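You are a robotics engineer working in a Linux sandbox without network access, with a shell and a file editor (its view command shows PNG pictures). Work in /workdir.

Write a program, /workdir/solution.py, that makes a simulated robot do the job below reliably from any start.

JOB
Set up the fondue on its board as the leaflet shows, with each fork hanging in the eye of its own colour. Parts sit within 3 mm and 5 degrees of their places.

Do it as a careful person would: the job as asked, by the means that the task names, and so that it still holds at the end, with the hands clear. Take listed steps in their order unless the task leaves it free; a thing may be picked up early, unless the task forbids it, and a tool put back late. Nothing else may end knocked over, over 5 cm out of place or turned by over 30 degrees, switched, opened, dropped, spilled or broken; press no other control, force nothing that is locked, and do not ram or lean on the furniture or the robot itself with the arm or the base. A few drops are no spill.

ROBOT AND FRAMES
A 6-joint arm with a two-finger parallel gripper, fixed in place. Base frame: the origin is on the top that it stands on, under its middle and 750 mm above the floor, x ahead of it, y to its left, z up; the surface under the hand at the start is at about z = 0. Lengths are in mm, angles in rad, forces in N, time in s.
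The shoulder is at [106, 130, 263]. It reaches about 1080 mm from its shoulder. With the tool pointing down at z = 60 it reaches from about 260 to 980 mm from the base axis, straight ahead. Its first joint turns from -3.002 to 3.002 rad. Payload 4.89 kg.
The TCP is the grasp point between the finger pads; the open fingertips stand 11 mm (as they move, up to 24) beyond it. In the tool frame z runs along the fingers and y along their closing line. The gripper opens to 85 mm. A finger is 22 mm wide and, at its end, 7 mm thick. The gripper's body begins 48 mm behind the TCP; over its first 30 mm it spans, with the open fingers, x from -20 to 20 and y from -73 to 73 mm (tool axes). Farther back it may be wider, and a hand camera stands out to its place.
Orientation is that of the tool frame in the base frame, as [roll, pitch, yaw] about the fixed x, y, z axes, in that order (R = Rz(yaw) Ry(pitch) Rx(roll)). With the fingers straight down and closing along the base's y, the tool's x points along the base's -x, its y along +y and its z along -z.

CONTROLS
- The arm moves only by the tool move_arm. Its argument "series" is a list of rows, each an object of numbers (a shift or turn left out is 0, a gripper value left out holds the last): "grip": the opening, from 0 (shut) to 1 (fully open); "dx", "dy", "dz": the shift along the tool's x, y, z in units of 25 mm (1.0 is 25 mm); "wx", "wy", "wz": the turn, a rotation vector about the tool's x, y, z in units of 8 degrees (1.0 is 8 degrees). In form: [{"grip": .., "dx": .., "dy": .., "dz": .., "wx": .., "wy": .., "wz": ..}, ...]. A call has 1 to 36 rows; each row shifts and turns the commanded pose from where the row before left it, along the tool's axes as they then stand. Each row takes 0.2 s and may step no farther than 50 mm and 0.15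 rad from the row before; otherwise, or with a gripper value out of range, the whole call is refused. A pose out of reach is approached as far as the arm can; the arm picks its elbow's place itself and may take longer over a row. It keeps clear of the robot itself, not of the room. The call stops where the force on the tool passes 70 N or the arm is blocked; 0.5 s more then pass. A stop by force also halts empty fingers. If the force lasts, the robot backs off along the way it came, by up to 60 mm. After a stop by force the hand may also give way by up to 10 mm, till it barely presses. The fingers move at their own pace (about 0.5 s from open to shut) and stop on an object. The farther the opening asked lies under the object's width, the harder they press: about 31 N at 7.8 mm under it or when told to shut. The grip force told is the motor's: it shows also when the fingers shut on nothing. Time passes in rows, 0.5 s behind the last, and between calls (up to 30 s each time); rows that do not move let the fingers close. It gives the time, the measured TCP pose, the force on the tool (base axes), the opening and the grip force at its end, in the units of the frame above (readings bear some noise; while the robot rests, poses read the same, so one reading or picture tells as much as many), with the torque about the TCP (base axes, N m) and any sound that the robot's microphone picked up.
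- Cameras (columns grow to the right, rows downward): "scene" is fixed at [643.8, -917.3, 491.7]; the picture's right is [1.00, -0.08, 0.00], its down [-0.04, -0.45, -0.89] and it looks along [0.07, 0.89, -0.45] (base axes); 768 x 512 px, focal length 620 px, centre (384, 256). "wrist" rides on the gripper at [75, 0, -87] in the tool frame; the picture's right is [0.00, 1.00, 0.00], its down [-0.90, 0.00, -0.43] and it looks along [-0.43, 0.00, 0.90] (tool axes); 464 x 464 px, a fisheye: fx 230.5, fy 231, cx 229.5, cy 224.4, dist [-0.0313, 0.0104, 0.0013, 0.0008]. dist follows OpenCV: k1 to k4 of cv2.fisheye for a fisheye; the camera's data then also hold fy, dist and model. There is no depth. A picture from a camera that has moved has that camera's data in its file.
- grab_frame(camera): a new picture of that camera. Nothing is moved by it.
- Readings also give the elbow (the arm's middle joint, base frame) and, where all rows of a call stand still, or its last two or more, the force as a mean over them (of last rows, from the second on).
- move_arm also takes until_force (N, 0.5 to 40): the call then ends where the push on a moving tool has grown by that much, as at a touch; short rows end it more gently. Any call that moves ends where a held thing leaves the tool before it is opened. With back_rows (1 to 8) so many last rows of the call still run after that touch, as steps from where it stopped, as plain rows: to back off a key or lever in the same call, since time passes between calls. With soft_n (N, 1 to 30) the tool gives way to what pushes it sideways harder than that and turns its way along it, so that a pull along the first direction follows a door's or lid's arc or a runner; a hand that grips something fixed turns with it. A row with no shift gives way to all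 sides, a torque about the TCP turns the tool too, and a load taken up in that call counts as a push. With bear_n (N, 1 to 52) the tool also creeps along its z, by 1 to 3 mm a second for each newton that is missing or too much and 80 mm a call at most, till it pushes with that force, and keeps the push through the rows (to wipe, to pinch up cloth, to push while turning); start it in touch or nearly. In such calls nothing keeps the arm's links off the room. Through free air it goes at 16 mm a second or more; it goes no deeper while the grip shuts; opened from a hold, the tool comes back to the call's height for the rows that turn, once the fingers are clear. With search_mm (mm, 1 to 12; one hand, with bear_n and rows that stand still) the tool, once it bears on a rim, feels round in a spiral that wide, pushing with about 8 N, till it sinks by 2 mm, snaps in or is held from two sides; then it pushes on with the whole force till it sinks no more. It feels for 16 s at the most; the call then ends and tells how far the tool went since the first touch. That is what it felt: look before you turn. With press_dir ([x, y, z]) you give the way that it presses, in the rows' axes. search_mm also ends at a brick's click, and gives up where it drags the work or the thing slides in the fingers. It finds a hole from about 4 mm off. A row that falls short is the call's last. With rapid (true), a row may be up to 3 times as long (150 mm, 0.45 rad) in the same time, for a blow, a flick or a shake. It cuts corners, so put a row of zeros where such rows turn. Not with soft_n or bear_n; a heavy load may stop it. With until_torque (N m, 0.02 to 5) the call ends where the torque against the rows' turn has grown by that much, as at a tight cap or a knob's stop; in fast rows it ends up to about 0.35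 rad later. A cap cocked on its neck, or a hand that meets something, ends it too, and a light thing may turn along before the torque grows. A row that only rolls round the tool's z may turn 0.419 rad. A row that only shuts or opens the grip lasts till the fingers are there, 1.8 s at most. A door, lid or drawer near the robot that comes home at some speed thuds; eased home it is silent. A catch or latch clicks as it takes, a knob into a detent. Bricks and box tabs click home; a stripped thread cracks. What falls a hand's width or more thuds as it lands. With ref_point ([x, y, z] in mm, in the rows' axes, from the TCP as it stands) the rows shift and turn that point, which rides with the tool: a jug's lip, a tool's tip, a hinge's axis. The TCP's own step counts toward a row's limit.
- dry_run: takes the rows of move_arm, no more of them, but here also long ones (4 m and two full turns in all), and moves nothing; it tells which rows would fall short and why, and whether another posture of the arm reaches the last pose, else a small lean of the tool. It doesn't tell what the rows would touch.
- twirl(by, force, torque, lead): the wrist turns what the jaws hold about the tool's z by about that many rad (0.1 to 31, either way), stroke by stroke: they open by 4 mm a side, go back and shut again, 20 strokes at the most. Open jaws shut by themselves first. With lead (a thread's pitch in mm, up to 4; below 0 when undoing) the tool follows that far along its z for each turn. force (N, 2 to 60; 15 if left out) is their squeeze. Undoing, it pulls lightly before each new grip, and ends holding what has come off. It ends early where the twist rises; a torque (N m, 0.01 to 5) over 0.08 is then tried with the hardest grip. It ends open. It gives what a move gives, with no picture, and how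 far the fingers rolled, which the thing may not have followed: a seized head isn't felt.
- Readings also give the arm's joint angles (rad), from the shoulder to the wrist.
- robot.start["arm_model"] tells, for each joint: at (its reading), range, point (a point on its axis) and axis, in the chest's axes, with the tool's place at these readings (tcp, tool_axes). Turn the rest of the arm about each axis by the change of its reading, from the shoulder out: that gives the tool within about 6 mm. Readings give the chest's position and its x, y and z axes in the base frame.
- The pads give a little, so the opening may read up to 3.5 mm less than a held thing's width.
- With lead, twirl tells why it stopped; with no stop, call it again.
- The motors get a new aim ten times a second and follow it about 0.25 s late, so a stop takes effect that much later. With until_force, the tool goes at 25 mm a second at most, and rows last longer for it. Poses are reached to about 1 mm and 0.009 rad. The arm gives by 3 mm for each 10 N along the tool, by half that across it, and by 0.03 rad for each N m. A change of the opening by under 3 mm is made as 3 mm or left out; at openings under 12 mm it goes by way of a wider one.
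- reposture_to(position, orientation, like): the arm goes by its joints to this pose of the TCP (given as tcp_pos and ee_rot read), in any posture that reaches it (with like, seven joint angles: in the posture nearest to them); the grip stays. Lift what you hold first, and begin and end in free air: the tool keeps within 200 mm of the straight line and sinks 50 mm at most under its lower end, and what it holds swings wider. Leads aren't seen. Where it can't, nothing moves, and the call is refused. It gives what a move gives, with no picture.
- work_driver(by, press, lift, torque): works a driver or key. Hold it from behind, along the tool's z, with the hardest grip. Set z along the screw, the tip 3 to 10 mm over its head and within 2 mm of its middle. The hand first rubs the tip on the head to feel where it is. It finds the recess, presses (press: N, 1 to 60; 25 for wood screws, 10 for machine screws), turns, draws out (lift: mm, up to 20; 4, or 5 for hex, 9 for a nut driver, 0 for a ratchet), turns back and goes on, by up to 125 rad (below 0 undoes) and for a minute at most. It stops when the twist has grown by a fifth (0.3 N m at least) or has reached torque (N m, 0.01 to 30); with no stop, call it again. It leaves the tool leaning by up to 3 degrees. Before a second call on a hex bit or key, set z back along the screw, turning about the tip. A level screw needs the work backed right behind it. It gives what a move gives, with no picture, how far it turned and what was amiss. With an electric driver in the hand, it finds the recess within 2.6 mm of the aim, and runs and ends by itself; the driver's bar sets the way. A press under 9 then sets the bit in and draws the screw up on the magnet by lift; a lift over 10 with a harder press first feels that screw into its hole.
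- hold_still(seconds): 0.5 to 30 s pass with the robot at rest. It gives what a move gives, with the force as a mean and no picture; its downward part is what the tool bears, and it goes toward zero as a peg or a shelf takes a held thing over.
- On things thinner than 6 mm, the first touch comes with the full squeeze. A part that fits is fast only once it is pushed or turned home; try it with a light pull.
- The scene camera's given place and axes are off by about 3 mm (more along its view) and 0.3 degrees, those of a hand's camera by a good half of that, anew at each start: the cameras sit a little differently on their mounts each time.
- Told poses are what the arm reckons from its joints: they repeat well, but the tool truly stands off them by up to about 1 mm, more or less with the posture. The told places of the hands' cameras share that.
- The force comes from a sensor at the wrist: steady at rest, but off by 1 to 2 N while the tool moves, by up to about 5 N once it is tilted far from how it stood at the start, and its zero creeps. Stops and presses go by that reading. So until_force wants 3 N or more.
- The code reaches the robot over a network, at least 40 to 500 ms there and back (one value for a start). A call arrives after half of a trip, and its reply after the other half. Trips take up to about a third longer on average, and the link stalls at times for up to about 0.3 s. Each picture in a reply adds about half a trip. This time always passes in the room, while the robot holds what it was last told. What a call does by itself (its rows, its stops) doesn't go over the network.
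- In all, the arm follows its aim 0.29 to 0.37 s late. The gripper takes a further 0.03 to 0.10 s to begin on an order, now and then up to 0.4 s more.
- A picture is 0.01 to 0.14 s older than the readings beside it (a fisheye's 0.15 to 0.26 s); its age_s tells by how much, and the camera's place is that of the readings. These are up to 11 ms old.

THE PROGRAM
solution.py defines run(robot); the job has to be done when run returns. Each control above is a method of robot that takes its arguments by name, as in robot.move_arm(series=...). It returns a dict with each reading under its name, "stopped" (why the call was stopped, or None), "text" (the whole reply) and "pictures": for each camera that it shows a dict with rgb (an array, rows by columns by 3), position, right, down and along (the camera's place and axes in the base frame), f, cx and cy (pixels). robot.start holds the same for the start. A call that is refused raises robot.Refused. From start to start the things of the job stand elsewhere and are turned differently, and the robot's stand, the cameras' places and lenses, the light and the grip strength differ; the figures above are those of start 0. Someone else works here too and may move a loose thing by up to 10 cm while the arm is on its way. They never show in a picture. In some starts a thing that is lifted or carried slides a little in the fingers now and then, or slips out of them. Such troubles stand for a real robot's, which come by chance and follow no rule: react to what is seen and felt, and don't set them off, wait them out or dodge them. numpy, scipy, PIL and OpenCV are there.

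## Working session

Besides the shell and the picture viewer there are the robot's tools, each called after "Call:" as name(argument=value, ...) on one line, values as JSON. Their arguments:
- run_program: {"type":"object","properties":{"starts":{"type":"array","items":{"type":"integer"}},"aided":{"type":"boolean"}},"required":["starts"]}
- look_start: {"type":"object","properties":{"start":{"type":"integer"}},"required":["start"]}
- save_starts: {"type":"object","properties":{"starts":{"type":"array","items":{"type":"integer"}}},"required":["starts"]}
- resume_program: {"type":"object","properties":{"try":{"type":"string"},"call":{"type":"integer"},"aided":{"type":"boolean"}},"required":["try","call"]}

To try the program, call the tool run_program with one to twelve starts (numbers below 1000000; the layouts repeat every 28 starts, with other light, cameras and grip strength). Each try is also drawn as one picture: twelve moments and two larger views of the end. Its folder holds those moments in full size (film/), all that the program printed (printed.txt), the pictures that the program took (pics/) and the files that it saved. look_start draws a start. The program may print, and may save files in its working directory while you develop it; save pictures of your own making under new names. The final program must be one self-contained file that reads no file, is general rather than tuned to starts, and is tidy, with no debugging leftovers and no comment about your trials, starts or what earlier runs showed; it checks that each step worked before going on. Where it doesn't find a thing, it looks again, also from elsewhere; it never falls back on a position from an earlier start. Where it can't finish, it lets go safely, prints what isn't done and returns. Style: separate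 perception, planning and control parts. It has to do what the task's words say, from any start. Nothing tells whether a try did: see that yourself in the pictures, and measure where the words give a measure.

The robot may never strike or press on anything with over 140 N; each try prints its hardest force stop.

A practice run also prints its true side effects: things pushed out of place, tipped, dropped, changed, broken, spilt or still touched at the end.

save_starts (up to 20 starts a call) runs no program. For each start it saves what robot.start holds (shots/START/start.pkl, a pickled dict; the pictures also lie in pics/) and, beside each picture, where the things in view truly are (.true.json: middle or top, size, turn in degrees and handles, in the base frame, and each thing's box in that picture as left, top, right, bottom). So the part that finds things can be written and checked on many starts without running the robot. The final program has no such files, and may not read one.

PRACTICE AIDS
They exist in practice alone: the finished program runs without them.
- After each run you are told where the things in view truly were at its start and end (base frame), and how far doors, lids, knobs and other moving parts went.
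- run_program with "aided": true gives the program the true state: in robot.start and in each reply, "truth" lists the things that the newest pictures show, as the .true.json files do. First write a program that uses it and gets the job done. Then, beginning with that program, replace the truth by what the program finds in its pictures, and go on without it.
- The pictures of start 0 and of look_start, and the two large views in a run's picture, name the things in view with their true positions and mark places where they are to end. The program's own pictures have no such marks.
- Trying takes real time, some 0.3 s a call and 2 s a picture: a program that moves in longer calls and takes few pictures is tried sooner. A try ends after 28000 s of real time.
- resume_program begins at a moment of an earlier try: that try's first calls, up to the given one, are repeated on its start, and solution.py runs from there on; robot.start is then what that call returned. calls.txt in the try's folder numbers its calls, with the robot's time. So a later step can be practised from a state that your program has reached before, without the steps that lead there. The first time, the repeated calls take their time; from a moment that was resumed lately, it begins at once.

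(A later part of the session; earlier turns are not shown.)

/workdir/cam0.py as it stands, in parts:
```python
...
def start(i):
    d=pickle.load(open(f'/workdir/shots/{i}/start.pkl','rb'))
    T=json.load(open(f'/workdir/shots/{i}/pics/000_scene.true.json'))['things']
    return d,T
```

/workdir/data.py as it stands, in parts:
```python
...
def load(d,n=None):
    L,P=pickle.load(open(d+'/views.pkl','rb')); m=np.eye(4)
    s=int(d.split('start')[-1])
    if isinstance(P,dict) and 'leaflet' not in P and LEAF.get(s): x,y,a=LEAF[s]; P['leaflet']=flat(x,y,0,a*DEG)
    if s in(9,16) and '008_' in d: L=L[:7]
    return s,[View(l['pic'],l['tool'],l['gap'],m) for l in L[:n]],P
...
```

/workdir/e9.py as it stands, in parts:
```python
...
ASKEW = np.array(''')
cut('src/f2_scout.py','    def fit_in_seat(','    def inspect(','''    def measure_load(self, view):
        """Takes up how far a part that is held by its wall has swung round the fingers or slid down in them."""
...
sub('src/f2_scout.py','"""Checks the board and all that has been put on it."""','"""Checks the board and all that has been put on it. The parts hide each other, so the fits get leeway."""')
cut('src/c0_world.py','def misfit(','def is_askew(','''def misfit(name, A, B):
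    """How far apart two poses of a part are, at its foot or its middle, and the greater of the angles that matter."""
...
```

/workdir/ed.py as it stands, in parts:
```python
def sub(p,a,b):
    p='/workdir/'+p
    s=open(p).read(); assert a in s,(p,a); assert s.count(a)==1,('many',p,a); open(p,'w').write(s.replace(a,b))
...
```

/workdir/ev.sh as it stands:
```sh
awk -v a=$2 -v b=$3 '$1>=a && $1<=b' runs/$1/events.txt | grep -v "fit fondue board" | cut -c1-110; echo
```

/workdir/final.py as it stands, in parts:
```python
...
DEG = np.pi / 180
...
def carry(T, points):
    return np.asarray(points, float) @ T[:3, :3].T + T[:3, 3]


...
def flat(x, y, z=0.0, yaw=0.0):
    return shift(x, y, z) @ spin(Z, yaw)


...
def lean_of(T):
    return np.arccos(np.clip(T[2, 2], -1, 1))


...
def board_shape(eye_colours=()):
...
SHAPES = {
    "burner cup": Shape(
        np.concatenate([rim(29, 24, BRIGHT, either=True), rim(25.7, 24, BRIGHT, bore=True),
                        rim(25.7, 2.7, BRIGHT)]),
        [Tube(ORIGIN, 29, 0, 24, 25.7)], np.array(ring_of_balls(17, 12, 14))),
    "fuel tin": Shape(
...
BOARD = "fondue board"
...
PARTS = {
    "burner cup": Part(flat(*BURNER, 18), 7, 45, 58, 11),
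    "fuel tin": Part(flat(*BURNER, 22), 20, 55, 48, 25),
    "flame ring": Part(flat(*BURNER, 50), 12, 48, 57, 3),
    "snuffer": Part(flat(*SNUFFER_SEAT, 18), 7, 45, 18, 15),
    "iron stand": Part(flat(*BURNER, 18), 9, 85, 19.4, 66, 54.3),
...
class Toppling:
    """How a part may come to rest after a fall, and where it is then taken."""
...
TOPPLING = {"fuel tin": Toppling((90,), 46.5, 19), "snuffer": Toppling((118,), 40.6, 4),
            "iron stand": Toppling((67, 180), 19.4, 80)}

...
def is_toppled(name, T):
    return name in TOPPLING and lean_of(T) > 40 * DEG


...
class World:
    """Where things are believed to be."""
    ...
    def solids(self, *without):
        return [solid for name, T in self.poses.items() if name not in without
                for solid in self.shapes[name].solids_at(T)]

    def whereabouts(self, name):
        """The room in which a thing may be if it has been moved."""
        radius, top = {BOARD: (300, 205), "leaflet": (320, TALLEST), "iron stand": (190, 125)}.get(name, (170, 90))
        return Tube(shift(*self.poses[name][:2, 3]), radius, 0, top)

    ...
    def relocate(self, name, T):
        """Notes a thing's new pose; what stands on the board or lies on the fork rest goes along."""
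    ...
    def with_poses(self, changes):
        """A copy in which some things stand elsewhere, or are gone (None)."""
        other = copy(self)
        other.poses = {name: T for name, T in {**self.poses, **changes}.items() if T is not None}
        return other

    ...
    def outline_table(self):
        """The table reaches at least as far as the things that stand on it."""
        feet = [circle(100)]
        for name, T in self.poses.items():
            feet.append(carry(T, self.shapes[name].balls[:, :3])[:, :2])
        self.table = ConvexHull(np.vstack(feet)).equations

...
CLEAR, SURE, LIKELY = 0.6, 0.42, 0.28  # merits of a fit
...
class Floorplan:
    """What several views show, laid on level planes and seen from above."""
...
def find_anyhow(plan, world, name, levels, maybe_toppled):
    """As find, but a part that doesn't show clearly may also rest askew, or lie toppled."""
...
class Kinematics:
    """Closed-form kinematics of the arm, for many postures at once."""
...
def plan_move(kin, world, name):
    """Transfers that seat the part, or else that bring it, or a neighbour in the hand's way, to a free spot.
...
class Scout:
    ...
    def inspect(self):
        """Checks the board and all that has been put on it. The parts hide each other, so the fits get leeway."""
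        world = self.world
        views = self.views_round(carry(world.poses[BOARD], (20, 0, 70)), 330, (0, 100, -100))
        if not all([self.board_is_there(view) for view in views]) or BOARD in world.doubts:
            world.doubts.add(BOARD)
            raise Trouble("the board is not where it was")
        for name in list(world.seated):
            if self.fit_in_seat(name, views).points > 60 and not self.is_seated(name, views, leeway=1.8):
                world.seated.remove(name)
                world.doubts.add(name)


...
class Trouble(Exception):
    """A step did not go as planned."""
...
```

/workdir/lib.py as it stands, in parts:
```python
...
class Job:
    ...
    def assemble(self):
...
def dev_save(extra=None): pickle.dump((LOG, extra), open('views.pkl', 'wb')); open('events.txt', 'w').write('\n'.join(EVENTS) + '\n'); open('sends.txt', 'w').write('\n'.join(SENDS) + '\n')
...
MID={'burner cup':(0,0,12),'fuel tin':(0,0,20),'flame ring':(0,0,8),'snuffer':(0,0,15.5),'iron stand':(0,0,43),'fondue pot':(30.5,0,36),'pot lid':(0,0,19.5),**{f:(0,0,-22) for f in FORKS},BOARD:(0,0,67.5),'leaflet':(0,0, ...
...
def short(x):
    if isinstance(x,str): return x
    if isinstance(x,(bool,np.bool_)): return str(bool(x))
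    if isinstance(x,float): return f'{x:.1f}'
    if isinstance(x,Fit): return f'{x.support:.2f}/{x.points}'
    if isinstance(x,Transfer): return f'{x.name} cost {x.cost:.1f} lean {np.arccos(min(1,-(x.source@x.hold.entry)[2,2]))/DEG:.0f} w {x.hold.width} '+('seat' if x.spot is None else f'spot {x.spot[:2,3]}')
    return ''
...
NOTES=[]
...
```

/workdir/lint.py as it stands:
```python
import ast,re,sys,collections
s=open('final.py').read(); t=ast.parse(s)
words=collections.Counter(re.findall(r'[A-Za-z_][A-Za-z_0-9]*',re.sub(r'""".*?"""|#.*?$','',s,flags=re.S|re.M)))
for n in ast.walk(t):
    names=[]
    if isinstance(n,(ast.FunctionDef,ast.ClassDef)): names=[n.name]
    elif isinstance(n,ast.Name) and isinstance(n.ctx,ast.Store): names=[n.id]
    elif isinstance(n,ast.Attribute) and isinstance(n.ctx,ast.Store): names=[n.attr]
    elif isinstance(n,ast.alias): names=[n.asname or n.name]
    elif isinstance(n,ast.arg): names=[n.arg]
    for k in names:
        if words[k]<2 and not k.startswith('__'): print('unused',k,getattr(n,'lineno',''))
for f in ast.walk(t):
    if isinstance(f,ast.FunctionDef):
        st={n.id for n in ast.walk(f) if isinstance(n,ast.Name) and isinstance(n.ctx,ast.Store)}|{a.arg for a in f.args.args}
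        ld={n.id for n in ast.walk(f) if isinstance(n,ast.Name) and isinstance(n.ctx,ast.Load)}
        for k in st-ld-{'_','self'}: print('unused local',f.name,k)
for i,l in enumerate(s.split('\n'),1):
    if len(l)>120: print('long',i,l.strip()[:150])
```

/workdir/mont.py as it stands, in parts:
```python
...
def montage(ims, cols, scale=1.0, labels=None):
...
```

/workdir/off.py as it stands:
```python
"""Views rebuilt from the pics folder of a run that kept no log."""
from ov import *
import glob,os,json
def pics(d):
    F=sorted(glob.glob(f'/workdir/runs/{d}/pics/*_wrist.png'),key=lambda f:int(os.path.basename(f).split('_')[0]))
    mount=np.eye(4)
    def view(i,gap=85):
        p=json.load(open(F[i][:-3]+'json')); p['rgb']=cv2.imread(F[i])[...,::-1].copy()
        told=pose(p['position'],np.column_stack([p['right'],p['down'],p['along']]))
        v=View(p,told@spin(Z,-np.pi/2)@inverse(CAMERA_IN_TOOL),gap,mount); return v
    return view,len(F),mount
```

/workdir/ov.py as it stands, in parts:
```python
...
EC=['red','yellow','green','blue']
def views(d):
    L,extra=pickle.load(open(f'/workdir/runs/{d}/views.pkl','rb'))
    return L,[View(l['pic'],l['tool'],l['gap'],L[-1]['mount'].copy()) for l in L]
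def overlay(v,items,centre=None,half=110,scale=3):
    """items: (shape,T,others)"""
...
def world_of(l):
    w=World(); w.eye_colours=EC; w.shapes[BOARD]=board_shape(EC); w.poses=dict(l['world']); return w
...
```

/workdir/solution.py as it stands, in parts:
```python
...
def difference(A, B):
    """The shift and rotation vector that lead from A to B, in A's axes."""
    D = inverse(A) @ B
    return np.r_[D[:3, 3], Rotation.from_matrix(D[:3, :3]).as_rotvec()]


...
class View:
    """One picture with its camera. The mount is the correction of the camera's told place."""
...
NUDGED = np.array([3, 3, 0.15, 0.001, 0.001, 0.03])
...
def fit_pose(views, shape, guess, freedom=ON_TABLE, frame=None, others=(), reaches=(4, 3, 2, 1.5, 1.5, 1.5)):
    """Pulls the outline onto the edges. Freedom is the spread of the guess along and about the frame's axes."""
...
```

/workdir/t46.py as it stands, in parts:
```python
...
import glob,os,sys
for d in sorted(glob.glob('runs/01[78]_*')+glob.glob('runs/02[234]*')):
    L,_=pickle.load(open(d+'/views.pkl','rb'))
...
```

```bash
cd /workdir; python - <<'EOF'
from ed import *
sub('src/c0_world.py','"iron stand": Toppling((67, 180), 19.4, 80)}','"iron stand": Toppling((40, 67, 180), 19.4, 80)}  # at 40 degrees, two legs jam in their sockets')
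sub('src/c0_world.py','lean_of(T) > 40 * DEG','lean_of(T) > 30 * DEG')
EOF
sh mk.sh; awk 'length>120' final.py; cat > t51.py <<'EOF'
from off import *
view,n,mount=pics('026_start1002'); P,m=pickle.load(open('w1002.pkl','rb')); mount[:]=m
w=World(); w.eye_colours=EC; w.shapes[BOARD]=board_shape(EC); w.poses=dict(P); w.seated=list(PARTS)[:4]; w.outline_table()
V=[view(i) for i in range(40,42)]
n='fondue pot'; w.poses[n]=flat(790,-130,0); room=w.whereabouts(n); place=w.poses[n][:3,3]
w.poses[n]=find_anyhow(Floorplan(V,place-room.radius,place+room.radius,room.radius/110),w.with_poses({n:None}),n,[0,18,97],False)[0].pose
n='iron stand'; room=w.whereabouts(n); place=w.poses[n][:3,3]*(1,1,0); o=w.with_poses({n:None})
V=[view(i) for i in range(50,55)]
for vs,last in ((V[:2],False),(V,True)):
    t0=time.time(); plan=Floorplan(vs,place-room.radius,place+room.radius,room.radius/110)
    f=find_anyhow(plan,o,n,[0,18],last)
    print([(carry(x.pose,MID[n]).round(0),round(lean_of(x.pose)/DEG),round(float(x.merit),2)) for x in f[:4]],round(time.time()-t0))
w.poses[n]=f[0].pose; pickle.dump((w.poses,mount),open('w1002b.pkl','wb'))
kin=Kinematics(pickle.load(open(sorted(glob.glob('shots/*/start.pkl'))[0],'rb')))
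c,tr=plan_move(kin,w,n); print(c,[short(t) for t in tr[:3]])
cv2.imwrite('v/b.png',montage([overlay(v,[(SHAPES[n],f[0].pose,w.solids(n))],half=90,scale=2.2) for v in V[:3]],3,1.0,list('abc')))
EOF
python t51.py
```

```text
[(array([ 665., -212.,   43.]), 0, 0.14), (array([ 664., -211.,   61.]), 0, 0.12), (array([713., -39.,  43.]), 0, 0.11), (array([694., -74.,  43.]), 0, 0.1)] 7
[(array([ 676., -205.,   73.]), 42, 0.74), (array([ 676., -206.,   72.]), 41, 0.61), (array([ 676., -205.,   72.]), 40, 0.61), (array([ 676., -206.,   72.]), 40, 0.49)] 44
3.0869392317746467 ['iron stand cost 1.5 lean 12 w 19.4 spot [575. -25.]', 'iron stand cost 1.5 lean 12 w 19.4 spot [575. -25.]', 'iron stand cost 1.6 lean 12 w 19.4 spot [575. -25.]']
```

View /workdir/v/b.png

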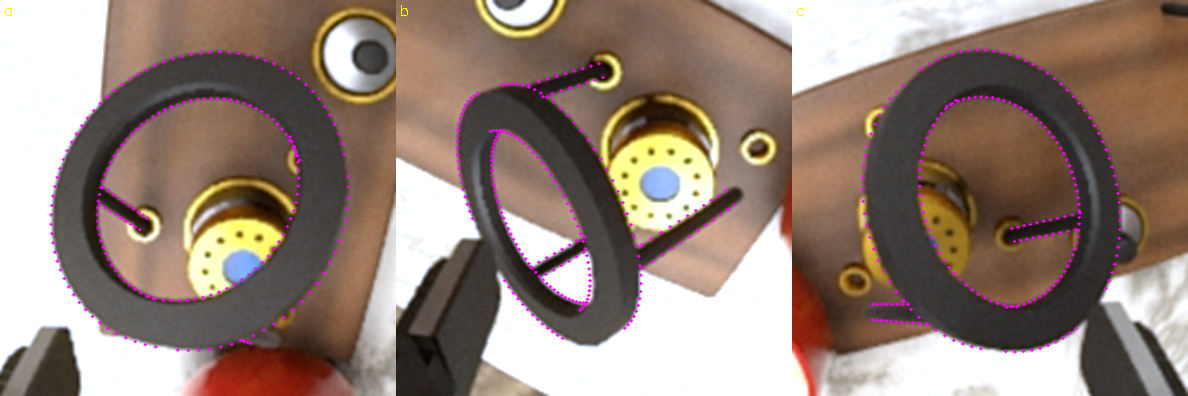

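```bash
cd /workdir; python - <<'EOF'
import pickle,glob,numpy as np
P,m=pickle.load(open('w1002.pkl','rb'))
st=pickle.load(open(sorted(glob.glob('shots/*/start.pkl'))[0],'rb'))
tolist=lambda v: v.tolist() if hasattr(v,'tolist') else v
am={k:tolist(v) for k,v in st['arm_model'].items()}
open('harn.py','w').write(f'''
def run(robot):
    robot.start.setdefault("arm_model", {am!r})
    job = Job(robot); w = job.world
    w.poses = {{k: np.array(v) for k, v in { {k:v.round(5).tolist() for k,v in P.items()}!r}.items()}}
    w.eye_colours = ['red', 'yellow', 'green', 'blue']; w.shapes[BOARD] = board_shape(w.eye_colours)
    job.arm.mount[:] = np.array({m.tolist()!r}); w.outline_table(); w.seated = list(PARTS)[:5]
    w.poses["fondue pot"] = flat(790, -130, 130); w.doubts.add("fondue pot"); job.shaken = True
    job.scout.survey = job.free_hand
    try: job.assemble(); print("done")
    except Exception as e: print(traceback.format_exc()[-900:])
    finally: dev_save(); print(' | '.join(NOTES)[:900])
''')
EOF
cat lib.py harn.py > solution.py; python -c "import solution"; sed -n 201,206p runs/026_start1002/calls.txt
```

```text
201 409.8 s hold_still
202 410.6 s dry_run
203 414.8 s move_arm
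204 416.4 s hold_still
205 418.3 s move_arm
206 421.4 s move_arm
```

Call:
resume_program(try="026_start1002", call=204, aided=true)

```text
start 1002: the program ran to its end; ended at 1404 s after 440 calls; force stops 0; side effects: none; picture: runs/027_start1002/film.png
truly, at the start (base frame, mm): fondue board middle [644.0, -195.0, 68.0], turned -168.0 degrees; burner cup middle [1044.0, -294.0, 12.0], turned 110.0 degrees; fuel tin middle [531.0, -379.0, 20.0], turned -156.0 degrees; flame ring middle [639.0, -370.0, 8.0], turned 149.0 degrees; snuffer middle [777.0, -387.0, 16.0], turned 144.0 degrees; iron stand middle [915.0, -356.0, 43.0], turned 176.0 degrees; fondue pot middle [952.0, -155.0, 36.0], turned -89.0 degrees; pot lid middle [384.0, -137.0, 20.0], turned 7.0 degrees; fondue fork middle [284.0, -366.0, 20.0], turned -84.0 degrees; fondue fork middle [280.0, -331.0, 20.0], turned -84.0 degrees; fondue fork middle [277.0, -295.0, 20.0], turned -84.0 degrees; fondue fork middle [273.0, -259.0, 20.0], turned -84.0 degrees; fork rest middle [276.0, -313.0, 12.0], turned -174.0 degrees
truly, at the end (base frame, mm): fondue board middle [642.0, -196.0, 68.0], turned -168.0 degrees; burner cup middle [702.0, -183.0, 30.0], turned 39.0 degrees; fuel tin middle [702.0, -184.0, 42.0], turned -130.0 degrees; flame ring middle [701.0, -183.0, 58.0], turned 173.0 degrees; snuffer middle [580.0, -157.0, 34.0], turned 96.0 degrees; iron stand middle [702.0, -184.0, 61.0], turned -168.0 degrees; fondue pot middle [697.0, -154.0, 133.0], turned -169.0 degrees; pot lid middle [703.0, -183.0, 182.0], turned 24.0 degrees; fondue fork middle [531.0, -238.0, 113.0], turned 145.0 degrees; fondue fork middle [515.0, -163.0, 113.0], turned 41.0 degrees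; fondue fork middle [538.0, -275.0, 113.0], turned 136.0 degrees; fondue fork middle [523.0, -201.0, 113.0], turned 91.0 degrees; leaflet middle [763.0, 142.0, 133.0], turned -10.0 degrees
done
```

```bash
cd /workdir; cp final_v26.py solution.py; sed -i "s#glob.glob('runs/01\[78\]_\*')+glob.glob('runs/02\[234\]\*')#glob.glob('runs/025*')#" t46.py; python t46.py | cut -c1-12,25-130 | head -10; cat > t52.py <<'EOF'
from ov import *
import glob
for d in sorted(glob.glob('runs/02[457]*')):
    L,_=pickle.load(open(d+'/views.pkl','rb')); mk=lambda ls:[View(l['pic'],l['tool'],l['gap'],L[-1]['mount'].copy()) for l in ls]
    e=next((i for i,l in enumerate(L) if l['seated'] and len(l['seated'])==11),None)
    for a in ([e] if '027' not in d else [2,e]):
        w=world_of(L[a]); f=fit_pose(mk(L[a:a+3]),w.shapes[BOARD],w.poses[BOARD],freedom=NUDGED,others=w.solids(BOARD))
        dd=difference(w.poses[BOARD],f.pose); print(d[9:],dd[:2].round(1),round(dd[5]/DEG,2),round(f.merit,2),end=' | ')
EOF
python t52.py; echo; sh ev.sh 027_start1002 0 40 | cut -c1-90 | head -30
```

```text
025_start125.3 hover  -2.1 tilt 1 hold at  -150 lean   0 end  -1.0 mid [0.2 1.5] 1.5 axis [0.7 1.5]
025_start128.2 hover  -2.4 tilt 1 hold at  -150 lean   0 end   0.0 mid [0.  0.5] 0.5 axis [0.  0.5]
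025_start129.1 hover   0.8 tilt 1 hold at  -180 lean   0 end   0.0 mid [-1.  0.] 1.0 axis [-1.  0.]
025_start130.6 hover  -0.1 tilt 1 hold at   180 lean   0 end  -1.0 mid [-1.1  0.7] 1.3 axis [-0.6  0.7]
025_start131.0 hover   2.3 tilt 1 hold at  -180 lean   1 end   2.0 mid [-0.   0.4] 0.4 axis [-1.1  0.3]
025_start132.7 hover   0.6 tilt 0 hold at  -180 lean   0 end   0.0 mid [-0.6  0.1] 0.6 axis [-0.6  0.1]
025_start133.1 hover   0.6 tilt 1 hold at  -180 lean   0 end   0.0 mid [-1.   1.9] 2.1 axis [-1.   1.9]
025_start134.4 hover  -2.6 tilt 1 hold at   -60 lean   0 end  -1.0 mid [ 0.2 -0.7] 0.8 axis [ 0.7 -0.8]
025_start135.4 hover   0.6 tilt 1 hold at  -180 lean   0 end   1.0 mid [0.4 1.5] 1.6 axis [-0.2  1.5]
025_start136.6 hover   0.2 tilt 1 hold at  -180 lean   0 end   0.0 mid [0.4 1.1] 1.1 axis [0.4 1.1]
start105 [ 0.1 -0.1] 0.17 0.63 | start121 [-0.2  0.3] -0.09 0.57 | start122 [ 0.1 -0.3] 0.02 0.8 | start123 [ 0.1 -0.2] 0.04 0.77 | start124 [0.1 0.4] -0.1 0.56 | start125 [-0.  -0.3] 0.05 0.8 | start126 [-0.  -0.1] 0.14 0.82 | start127 [ 0.  -0.4] 0.06 0.79 | start125 [-0.  -0.1] 0.05 0.78 | start128 [-0.1 -0.4] 0.04 0.82 | start129 [0.1 0.1] 0.06 0.83 | start130 [-0.  -0.1] -0.02 0.81 | start131 [-0.  -0.2] 0.07 0.82 | start132 [0.2 0.1] 0.04 0.81 | start133 [0.  0.3] 0.13 0.79 | start134 [0.1 0.2] 0.01 0.6 | start135 [-0.1 -0.1] 0.13 0.74 | start136 [0.1 0. ] 0.13 0.73 | start1002 [ 1.4 -0.1] -0.01 0.61 | start1002 [ 1.5 -0.2] 0.1 0.71 | 
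4 470s search fondue pot True err 0.4,-0.8,1.4 tilt 7 cpu 40
7 520s board_is_there fondue board True 0.59/827 err -1.6,-0.3,0.5 tilt 0
7 520s board_is_there fondue board True 0.51/770 err -1.6,-0.3,0.5 tilt 0
7 520s board_is_there fondue board True 0.56/820 err -1.6,-0.3,0.5 tilt 0
7 520s fit_in_seat burner cup 0.29/78 err 0.3,-0.0,-0.0 tilt 0
7 520s fit_in_seat burner cup 0.29/78 err 0.3,-0.0,-0.0 tilt 0
7 520s fit_in_seat fuel tin 0.28/12 err -0.4,0.8,-0.0 tilt 0
7 520s fit_in_seat iron stand 0.09/632 err -25.5,-22.1,12.0 tilt 42
7 520s fit_in_seat iron stand 0.09/632 err -25.5,-22.1,12.0 tilt 42
9 538s fit_in_seat iron stand 0.05/336 err -26.2,-20.8,12.0 tilt 42
9 538s inspect  
14 586s search iron stand True err 0.4,0.5,0.7 tilt 42 cpu 56
14 620s approach  iron stand cost 1.5 lean 12 w 19.4 spot [575. -25.]
15 622s measure iron stand 0.82/174 err 0.1,0.0,0.5 tilt 42
16 627s measure iron stand 0.80/332 err 0.3,0.0,0.2 tilt 42
16 647s lower iron stand 13.8 err 0.3,0.0,0.2 tilt 42
18 662s search iron stand True err -0.5,-0.1,0.3 tilt 0
18 670s approach  iron stand cost 0.1 lean 0 w 19.4 seat
19 672s measure iron stand 0.86/184 err -0.9,-0.1,0.4 tilt 0
20 677s measure iron stand 0.82/360 err -0.7,0.0,0.5 tilt 0
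21 696s board_is_there fondue board True 0.82/498 err -1.6,-0.3,0.5 tilt 0
21 712s lower iron stand -0.2 err 0.0,0.3,-0.3 tilt 0
21 712s is_home iron stand True err 0.0,0.3,-0.3 tilt 0
24 737s approach  fondue pot cost 1.4 lean 7 w 6 spot [425.  50.]
25 738s measure fondue pot 0.93/143 err 0.9,-0.6,0.6 tilt 7
26 744s measure fondue pot 0.91/288 err 0.9,-0.5,0.5 tilt 7
26 779s lower fondue pot 0.7 err 0.9,-0.5,0.5 tilt 7
28 794s search fondue pot True err 0.5,-0.5,0.4 tilt 0 cpu 12
28 811s approach  fondue pot cost 0.9 lean 0 w 6 seat
29 812s measure fondue pot 0.93/141 err 0.5,-0.3,0.4 tilt 0
```

```bash
cd /workdir; python - <<'EOF'
from ed import *
sub('src/f2_scout.py','''            raise Trouble("the board is not where it was")
        for name in list(world.seated):
''','''            raise Trouble("the board is not where it was")
        fit = self.fit(BOARD, views, freedom=NUDGED)
        if fit.merit > SURE:
            world.relocate(BOARD, fit.pose)
        for name in list(world.seated):
''')
EOF
sh mk.sh; python lint.py; awk 'length>120' final.py | wc -l; diff final_v26.py final.py; cp final.py solution.py; python -c "import solution"; rm -rf src_v28; cp -r src src_v28; md5sum solution.py
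```

```text
unused run 2269
0
400c400
<             "iron stand": Toppling((67, 180), 19.4, 80)}
---
>             "iron stand": Toppling((40, 67, 180), 19.4, 80)}  # at 40 degrees, two legs jam in their sockets
411c411
<     return name in TOPPLING and lean_of(T) > 40 * DEG
---
>     return name in TOPPLING and lean_of(T) > 30 * DEG
1758a1759,1761
>         fit = self.fit(BOARD, views, freedom=NUDGED)
>         if fit.merit > SURE:
>             world.relocate(BOARD, fit.pose)
d89afe50f6bd0477c4dbf119dcf28352  solution.py
```

Call:
run_program(starts=[1010,1011,1012,1013,1014,1015,1016,1017,1018,1019])

```text
start 1010: the program ran to its end; ended at 814 s after 469 calls; force stops 0; side effects: none; picture: runs/028_start1010/film.png
truly, at the start (base frame, mm): fondue board middle [469.0, -140.0, 68.0], turned 1.0 degrees; burner cup middle [1019.0, -290.0, 12.0], turned -113.0 degrees; fuel tin middle [579.0, -337.0, 20.0], turned -60.0 degrees; flame ring middle [432.0, -385.0, 8.0], turned 2.0 degrees; snuffer middle [868.0, -360.0, 16.0], turned -119.0 degrees; iron stand middle [741.0, -348.0, 43.0], turned -71.0 degrees; fondue pot middle [850.0, -136.0, 36.0], turned 103.0 degrees; pot lid middle [207.0, -82.0, 20.0], turned 13.0 degrees; fondue fork middle [140.0, -392.0, 20.0], turned -99.0 degrees; fondue fork middle [146.0, -356.0, 20.0], turned -99.0 degrees; fondue fork middle [151.0, -321.0, 20.0], turned -99.0 degrees; fondue fork middle [157.0, -285.0, 20.0], turned -99.0 degrees; fork rest middle [146.0, -338.0, 12.0], turned 171.0 degrees
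truly, at the end (base frame, mm): fondue board middle [469.0, -140.0, 68.0], turned 1.0 degrees; burner cup middle [410.0, -142.0, 30.0], turned 176.0 degrees; fuel tin middle [410.0, -141.0, 42.0], turned -52.0 degrees; flame ring middle [410.0, -141.0, 58.0], turned 21.0 degrees; snuffer middle [523.0, -189.0, 34.0], turned -112.0 degrees; iron stand middle [410.0, -141.0, 61.0], turned -119.0 degrees; fondue pot middle [411.0, -170.0, 133.0], turned 2.0 degrees; pot lid middle [410.0, -141.0, 182.0], turned 20.0 degrees; fondue fork middle [587.0, -119.0, 113.0], turned 40.0 degrees; fondue fork middle [588.0, -195.0, 113.0], turned 14.0 degrees; fondue fork middle [587.0, -82.0, 113.0], turned 40.0 degrees; fondue fork middle [588.0, -158.0, 113.0], turned 58.0 degrees; leaflet middle [583.0, 123.0, 133.0], turned -4.0 degrees
The fondue is set up.

start 1011: the program ran to its end; ended at 786 s after 458 calls; force stops 0; side effects: none; picture: runs/028_start1011/film.png
truly, at the start (base frame, mm): fondue board middle [552.0, -159.0, 68.0], turned -5.0 degrees; burner cup middle [961.0, -313.0, 12.0], turned -127.0 degrees; fuel tin middle [453.0, -335.0, 20.0], turned -137.0 degrees; flame ring middle [595.0, -348.0, 8.0], turned -13.0 degrees; snuffer middle [329.0, -335.0, 16.0], turned -5.0 degrees; iron stand middle [778.0, -351.0, 43.0], turned 82.0 degrees; fondue pot middle [854.0, -162.0, 36.0], turned 102.0 degrees; pot lid middle [248.0, -133.0, 20.0], turned 26.0 degrees; fondue fork middle [184.0, -384.0, 20.0], turned -91.0 degrees; fondue fork middle [184.0, -348.0, 20.0], turned -91.0 degrees; fondue fork middle [185.0, -312.0, 20.0], turned -91.0 degrees; fondue fork middle [185.0, -276.0, 20.0], turned -91.0 degrees;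 leaflet middle [651.0, 122.0, 133.0], turned 9.0 degrees
truly, at the end (base frame, mm): fondue board middle [552.0, -159.0, 68.0], turned -5.0 degrees; burner cup middle [493.0, -155.0, 30.0], turned -138.0 degrees; fuel tin middle [492.0, -155.0, 42.0], turned -117.0 degrees; flame ring middle [493.0, -155.0, 58.0], turned 1.0 degrees; snuffer middle [600.0, -214.0, 34.0], turned 38.0 degrees; iron stand middle [493.0, -155.0, 61.0], turned 115.0 degrees; fondue pot middle [490.0, -184.0, 133.0], turned -5.0 degrees; pot lid middle [492.0, -155.0, 182.0], turned 33.0 degrees; fondue fork middle [671.0, -150.0, 113.0], turned 47.0 degrees; fondue fork middle [665.0, -226.0, 113.0], turned 54.0 degrees; fondue fork middle [675.0, -112.0, 113.0], turned 47.0 degrees; fondue fork middle [668.0, -188.0, 113.0], turned 101.0 degrees; leaflet middle [651.0, 122.0, 133.0], turned 9.0 degrees
The fondue is set up.

start 1012: the program ran to its end; ended at 602 s after 368 calls; force stops 0; side effects: none; picture: runs/028_start1012/film.png
truly, at the start (base frame, mm): fondue board middle [650.0, -3.0, 68.0], turned 45.0 degrees; burner cup middle [1082.0, 228.0, 12.0], turned 76.0 degrees; fuel tin middle [696.0, -189.0, 20.0], turned 40.0 degrees; flame ring middle [785.0, -100.0, 8.0], turned 73.0 degrees; snuffer middle [836.0, -40.0, 16.0], turned 137.0 degrees; iron stand middle [954.0, 113.0, 43.0], turned -31.0 degrees; fondue pot middle [833.0, 280.0, 36.0], turned 152.0 degrees; pot lid middle [380.0, -127.0, 20.0], turned 45.0 degrees; fondue fork middle [522.0, -292.0, 20.0], turned -47.0 degrees; fondue fork middle [497.0, -265.0, 20.0], turned -47.0 degrees; fondue fork middle [473.0, -239.0, 20.0], turned -47.0 degrees; fondue fork middle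 [448.0, -212.0, 20.0], turned -47.0 degrees; fork rest middle [484.0, -253.0, 12.0], turned -137.0 degrees
truly, at the end (base frame, mm): fondue board middle [650.0, -3.0, 68.0], turned 45.0 degrees; burner cup middle [608.0, -46.0, 30.0], turned 144.0 degrees; fuel tin middle [608.0, -45.0, 42.0], turned 48.0 degrees; flame ring middle [608.0, -45.0, 58.0], turned 70.0 degrees; snuffer middle [722.0, -2.0, 34.0], turned 164.0 degrees; iron stand middle [609.0, -45.0, 61.0], turned -75.0 degrees; fondue pot middle [630.0, -66.0, 133.0], turned 46.0 degrees; pot lid middle [608.0, -45.0, 182.0], turned 66.0 degrees; fondue fork middle [721.0, 94.0, 113.0], turned 90.0 degrees; fondue fork middle [774.0, 40.0, 113.0], turned 80.0 degrees; fondue fork middle [693.0, 121.0, 113.0], turned 102.0 degrees; fondue fork middle [748.0, 67.0, 113.0], turned 80.0 degrees; leaflet middle [548.0, 366.0, 133.0], turned 34.0 degrees
The fondue is set up.

start 1013: the program ran to its end; ended at 963 s after 459 calls; force stops 0; side effects: none; picture: runs/028_start1013/film.png
truly, at the start (base frame, mm): fondue board middle [497.0, -220.0, 68.0], turned 4.0 degrees; burner cup middle [830.0, -404.0, 12.0], turned 153.0 degrees; fuel tin middle [373.0, -395.0, 20.0], turned -34.0 degrees; flame ring middle [461.0, -393.0, 8.0], turned 86.0 degrees; snuffer middle [560.0, -407.0, 16.0], turned -81.0 degrees; iron stand middle [695.0, -436.0, 43.0], turned -174.0 degrees; fondue pot middle [804.0, -195.0, 36.0], turned -90.0 degrees; pot lid middle [226.0, -200.0, 20.0], turned 1.0 degrees; fondue fork middle [127.0, -437.0, 20.0], turned -104.0 degrees; fondue fork middle [136.0, -402.0, 20.0], turned -104.0 degrees; fondue fork middle [145.0, -367.0, 20.0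], turned -104.0 degrees; fondue fork middle [154.0, -332.0, 20.0], turned -104.0 degrees; fork rest middle [139.0, -384.0, 12.0], turned 166.0 degrees
truly, at the end (base frame, mm): fondue board middle [497.0, -220.0, 68.0], turned 4.0 degrees; burner cup middle [437.0, -224.0, 30.0], turned 139.0 degrees; fuel tin middle [437.0, -224.0, 42.0], turned -17.0 degrees; flame ring middle [438.0, -224.0, 58.0], turned 96.0 degrees; snuffer middle [552.0, -266.0, 34.0], turned -59.0 degrees; iron stand middle [438.0, -224.0, 61.0], turned 124.0 degrees; fondue pot middle [438.0, -254.0, 133.0], turned 4.0 degrees; pot lid middle [437.0, -224.0, 182.0], turned 23.0 degrees; fondue fork middle [613.0, -193.0, 113.0], turned 12.0 degrees; fondue fork middle [618.0, -269.0, 113.0], turned 50.0 degrees; fondue fork middle [611.0, -155.0, 113.0], turned 68.0 degrees; fondue fork middle [616.0, -232.0, 113.0], turned 4.0 degrees; leaflet middle [532.0, 48.0, 133.0], turned 0.0 degrees
The fondue is set up.

start 1014: the program ran to its end; ended at 803 s after 474 calls; force stops 0; side effects: none; picture: runs/028_start1014/film.png
truly, at the start (base frame, mm): fondue board middle [516.0, -116.0, 68.0], turned 11.0 degrees; burner cup middle [954.0, -262.0, 12.0], turned -150.0 degrees; fuel tin middle [478.0, -304.0, 20.0], turned 66.0 degrees; flame ring middle [347.0, -313.0, 8.0], turned -93.0 degrees; snuffer middle [658.0, -312.0, 16.0], turned -174.0 degrees; iron stand middle [802.0, -337.0, 43.0], turned 78.0 degrees; fondue pot middle [874.0, -81.0, 36.0], turned 82.0 degrees; pot lid middle [220.0, -73.0, 20.0], turned 13.0 degrees; fondue fork middle [176.0, -345.0, 20.0], turned -102.0 degrees; fondue fork middle [184.0, -309.0, 20.0], turned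 -102.0 degrees; fondue fork middle [191.0, -274.0, 20.0], turned -102.0 degrees; fondue fork middle [199.0, -239.0, 20.0], turned -102.0 degrees; fork rest middle [185.0, -291.0, 12.0], turned 168.0 degrees
truly, at the end (base frame, mm): fondue board middle [516.0, -116.0, 68.0], turned 11.0 degrees; burner cup middle [458.0, -128.0, 30.0], turned 180.0 degrees; fuel tin middle [457.0, -127.0, 42.0], turned 82.0 degrees; flame ring middle [458.0, -128.0, 58.0], turned -64.0 degrees; snuffer middle [576.0, -156.0, 34.0], turned -152.0 degrees; iron stand middle [457.0, -128.0, 61.0], turned 130.0 degrees; fondue pot middle [463.0, -158.0, 133.0], turned 11.0 degrees; pot lid middle [457.0, -126.0, 182.0], turned 12.0 degrees; fondue fork middle [628.0, -76.0, 113.0], turned 35.0 degrees; fondue fork middle [643.0, -151.0, 113.0], turned 12.0 degrees; fondue fork middle [622.0, -39.0, 113.0], turned 75.0 degrees; fondue fork middle [636.0, -113.0, 113.0], turned 69.0 degrees; leaflet middle [701.0, 161.0, 133.0], turned -12.0 degrees
The fondue is set up.

start 1015: the program ran to its end; ended at 939 s after 520 calls; force stops 0; side effects: none; picture: runs/028_start1015/film.png
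truly, at the start (base frame, mm): fondue board middle [645.0, 69.0, 68.0], turned 49.0 degrees; burner cup middle [1077.0, 217.0, 12.0], turned 160.0 degrees; fuel tin middle [668.0, -141.0, 20.0], turned -106.0 degrees; flame ring middle [754.0, -44.0, 8.0], turned 41.0 degrees; snuffer middle [838.0, 57.0, 16.0], turned 16.0 degrees; iron stand middle [931.0, 139.0, 43.0], turned -138.0 degrees; fondue pot middle [861.0, 306.0, 36.0], turned 131.0 degrees; pot lid middle [430.0, -131.0, 20.0], turned 49.0 degrees; fondue fork middle [574.0, -324.0, 20.0], turned -54.0 degrees; fondue fork middle [552.0, -295.0, 20.0], turned -54.0 degrees; fondue fork middle [531.0, -266.0, 20.0], turned -54.0 degrees; fondue fork middle [510.0, -237.0, 20.0], turned -54.0 degrees; fork rest middle [540.0, -282.0, 12.0], turned -144.0 degrees
truly, at the end (base frame, mm): fondue board middle [645.0, 69.0, 68.0], turned 49.0 degrees; burner cup middle [606.0, 24.0, 30.0], turned 76.0 degrees; fuel tin middle [606.0, 23.0, 42.0], turned -100.0 degrees; flame ring middle [606.0, 23.0, 58.0], turned 42.0 degrees; snuffer middle [717.0, 75.0, 34.0], turned 40.0 degrees; iron stand middle [606.0, 24.0, 61.0], turned 168.0 degrees; fondue pot middle [629.0, 4.0, 133.0], turned 50.0 degrees; pot lid middle [606.0, 25.0, 182.0], turned 84.0 degrees; fondue fork middle [708.0, 171.0, 113.0], turned 99.0 degrees; fondue fork middle [765.0, 121.0, 113.0], turned 25.0 degrees; fondue fork middle [679.0, 196.0, 113.0], turned -174.0 degrees; fondue fork middle [736.0, 145.0, 113.0], turned 85.0 degrees; leaflet middle [572.0, 344.0, 133.0], turned 39.0 degrees
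The fondue is set up.

start 1016: the program ran to its end; ended at 964 s after 560 calls; force stops 0; side effects: none; picture: runs/028_start1016/film.png
truly, at the start (base frame, mm): fondue board middle [492.0, -157.0, 68.0], turned -8.0 degrees; burner cup middle [873.0, -319.0, 12.0], turned 155.0 degrees; fuel tin middle [356.0, -395.0, 20.0], turned 80.0 degrees; flame ring middle [455.0, -388.0, 8.0], turned -85.0 degrees; snuffer middle [525.0, -315.0, 16.0], turned 72.0 degrees; iron stand middle [706.0, -363.0, 43.0], turned -2.0 degrees; fondue pot middle [815.0, -141.0, 36.0], turned 84.0 degrees; pot lid middle [222.0, -135.0, 20.0], turned -79.0 degrees; fondue fork middle [221.0, -397.0, 20.0], turned -89.0 degrees; fondue fork middle [221.0, -361.0, 20.0], turned -89.0 degrees; fondue fork middle [220.0, -325.0, 20.0], turned -89.0 degrees; fondue fork middle [220.0, -289.0, 20.0], turned -89.0 degrees; fork rest middle [219.0, -343.0, 12.0], turned -179.0 degrees
truly, at the end (base frame, mm): fondue board middle [492.0, -157.0, 68.0], turned -8.0 degrees; burner cup middle [433.0, -148.0, 30.0], turned 147.0 degrees; fuel tin middle [433.0, -148.0, 42.0], turned 122.0 degrees; flame ring middle [434.0, -149.0, 58.0], turned -28.0 degrees; snuffer middle [537.0, -213.0, 34.0], turned 87.0 degrees; iron stand middle [433.0, -149.0, 61.0], turned -7.0 degrees; fondue pot middle [429.0, -178.0, 133.0], turned -7.0 degrees; pot lid middle [432.0, -148.0, 182.0], turned -75.0 degrees; fondue fork middle [612.0, -154.0, 113.0], turned 61.0 degrees; fondue fork middle [601.0, -230.0, 113.0], turned 5.0 degrees; fondue fork middle [617.0, -117.0, 113.0], turned 68.0 degrees; fondue fork middle [607.0, -193.0, 113.0], turned 10.0 degrees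; leaflet middle [678.0, 112.0, 133.0], turned -2.0 degrees
The fondue is set up.

start 1017: the program ran to its end; ended at 869 s after 442 calls; force stops 0; side effects: none; picture: runs/028_start1017/film.png
truly, at the start (base frame, mm): fondue board middle [469.0, -410.0, 68.0], turned 171.0 degrees; burner cup middle [956.0, -527.0, 12.0], turned 92.0 degrees; fuel tin middle [566.0, -624.0, 20.0], turned -138.0 degrees; flame ring middle [435.0, -621.0, 8.0], turned 161.0 degrees; snuffer middle [308.0, -572.0, 16.0], turned 113.0 degrees; iron stand middle [792.0, -586.0, 43.0], turned 10.0 degrees; fondue pot middle [801.0, -403.0, 36.0], turned 96.0 degrees; pot lid middle [197.0, -338.0, 20.0], turned 26.0 degrees; fondue fork middle [139.0, -605.0, 20.0], turned -78.0 degrees; fondue fork middle [131.0, -570.0, 20.0], turned -78.0 degrees; fondue fork middle [123.0, -535.0, 20.0], turned -78.0 degrees; fondue fork middle [116.0, -500.0, 20.0], turned -78.0 degrees; leaflet middle [615.0, -119.0, 133.0], turned -11.0 degrees
truly, at the end (base frame, mm): fondue board middle [469.0, -410.0, 68.0], turned 171.0 degrees; burner cup middle [528.0, -420.0, 30.0], turned 137.0 degrees; fuel tin middle [528.0, -420.0, 42.0], turned -130.0 degrees; flame ring middle [527.0, -419.0, 58.0], turned -179.0 degrees; snuffer middle [426.0, -352.0, 34.0], turned 109.0 degrees; iron stand middle [528.0, -420.0, 61.0], turned 51.0 degrees; fondue pot middle [532.0, -390.0, 133.0], turned 170.0 degrees; pot lid middle [529.0, -420.0, 182.0], turned 64.0 degrees; fondue fork middle [349.0, -410.0, 113.0], turned 134.0 degrees; fondue fork middle [362.0, -334.0, 113.0], turned -31.0 degrees; fondue fork middle [344.0, -446.0, 113.0], turned -95.0 degrees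; fondue fork middle [356.0, -371.0, 113.0], turned 98.0 degrees; leaflet middle [615.0, -119.0, 133.0], turned -11.0 degrees
The fondue is set up.

start 1018: the program ran to its end; ended at 911 s after 495 calls; force stops 0; side effects: none; picture: runs/028_start1018/film.png
truly, at the start (base frame, mm): fondue board middle [539.0, -148.0, 68.0], turned 0.0 degrees; burner cup middle [989.0, -322.0, 12.0], turned -74.0 degrees; fuel tin middle [387.0, -338.0, 20.0], turned -15.0 degrees; flame ring middle [470.0, -335.0, 8.0], turned 114.0 degrees; snuffer middle [551.0, -383.0, 16.0], turned -149.0 degrees; iron stand middle [817.0, -358.0, 43.0], turned 77.0 degrees; fondue pot middle [849.0, -145.0, 36.0], turned 106.0 degrees; pot lid middle [250.0, -68.0, 20.0], turned -112.0 degrees; fondue fork middle [216.0, -351.0, 20.0], turned -102.0 degrees; fondue fork middle [223.0, -315.0, 20.0], turned -102.0 degrees; fondue fork middle [230.0, -280.0, 20.0], turned -102.0 degrees; fondue fork middle [238.0, -245.0, 20.0], turned -102.0 degrees; leaflet middle [608.0, 115.0, 133.0], turned -8.0 degrees
truly, at the end (base frame, mm): fondue board middle [539.0, -148.0, 68.0], turned 0.0 degrees; burner cup middle [479.0, -148.0, 30.0], turned -108.0 degrees; fuel tin middle [480.0, -147.0, 42.0], turned 23.0 degrees; flame ring middle [480.0, -148.0, 58.0], turned 131.0 degrees; snuffer middle [592.0, -199.0, 34.0], turned -126.0 degrees; iron stand middle [479.0, -148.0, 61.0], turned 120.0 degrees; fondue pot middle [479.0, -177.0, 133.0], turned 0.0 degrees; pot lid middle [479.0, -148.0, 182.0], turned -123.0 degrees; fondue fork middle [657.0, -129.0, 113.0], turned 66.0 degrees; fondue fork middle [657.0, -205.0, 113.0], turned 13.0 degrees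; fondue fork middle [657.0, -92.0, 113.0], turned 40.0 degrees; fondue fork middle [657.0, -167.0, 113.0], turned 42.0 degrees; leaflet middle [608.0, 115.0, 133.0], turned -8.0 degrees
The fondue is set up.

start 1019: the program ran to its end; ended at 751 s after 371 calls; force stops 0; side effects: none; picture: runs/028_start1019/film.png
truly, at the start (base frame, mm): fondue board middle [637.0, 24.0, 68.0], turned 50.0 degrees; burner cup middle [1047.0, 345.0, 12.0], turned 174.0 degrees; fuel tin middle [900.0, 43.0, 20.0], turned 56.0 degrees; flame ring middle [765.0, -79.0, 8.0], turned 59.0 degrees; snuffer middle [714.0, -149.0, 16.0], turned 24.0 degrees; iron stand middle [971.0, 139.0, 43.0], turned 52.0 degrees; fondue pot middle [850.0, 292.0, 36.0], turned 155.0 degrees; pot lid middle [353.0, -77.0, 20.0], turned 80.0 degrees; fondue fork middle [562.0, -357.0, 20.0], turned -53.0 degrees; fondue fork middle [540.0, -329.0, 20.0], turned -53.0 degrees; fondue fork middle [518.0, -300.0, 20.0], turned -53.0 degrees; fondue fork middle [496.0, -272.0, 20.0], turned -53.0 degrees; fork rest middle [527.0, -316.0, 12.0], turned -143.0 degrees
truly, at the end (base frame, mm): fondue board middle [637.0, 24.0, 68.0], turned 50.0 degrees; burner cup middle [598.0, -23.0, 30.0], turned -154.0 degrees; fuel tin middle [599.0, -23.0, 42.0], turned 23.0 degrees; flame ring middle [598.0, -23.0, 58.0], turned 61.0 degrees; snuffer middle [708.0, 31.0, 34.0], turned 56.0 degrees; iron stand middle [598.0, -23.0, 61.0], turned 50.0 degrees; fondue pot middle [622.0, -41.0, 133.0], turned 51.0 degrees; pot lid middle [598.0, -23.0, 182.0], turned 106.0 degrees; fondue fork middle [698.0, 126.0, 113.0], turned 87.0 degrees; fondue fork middle [756.0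, 78.0, 113.0], turned 87.0 degrees; fondue fork middle [668.0, 150.0, 113.0], turned 99.0 degrees; fondue fork middle [727.0, 102.0, 113.0], turned 87.0 degrees
The fondue is set up.
```

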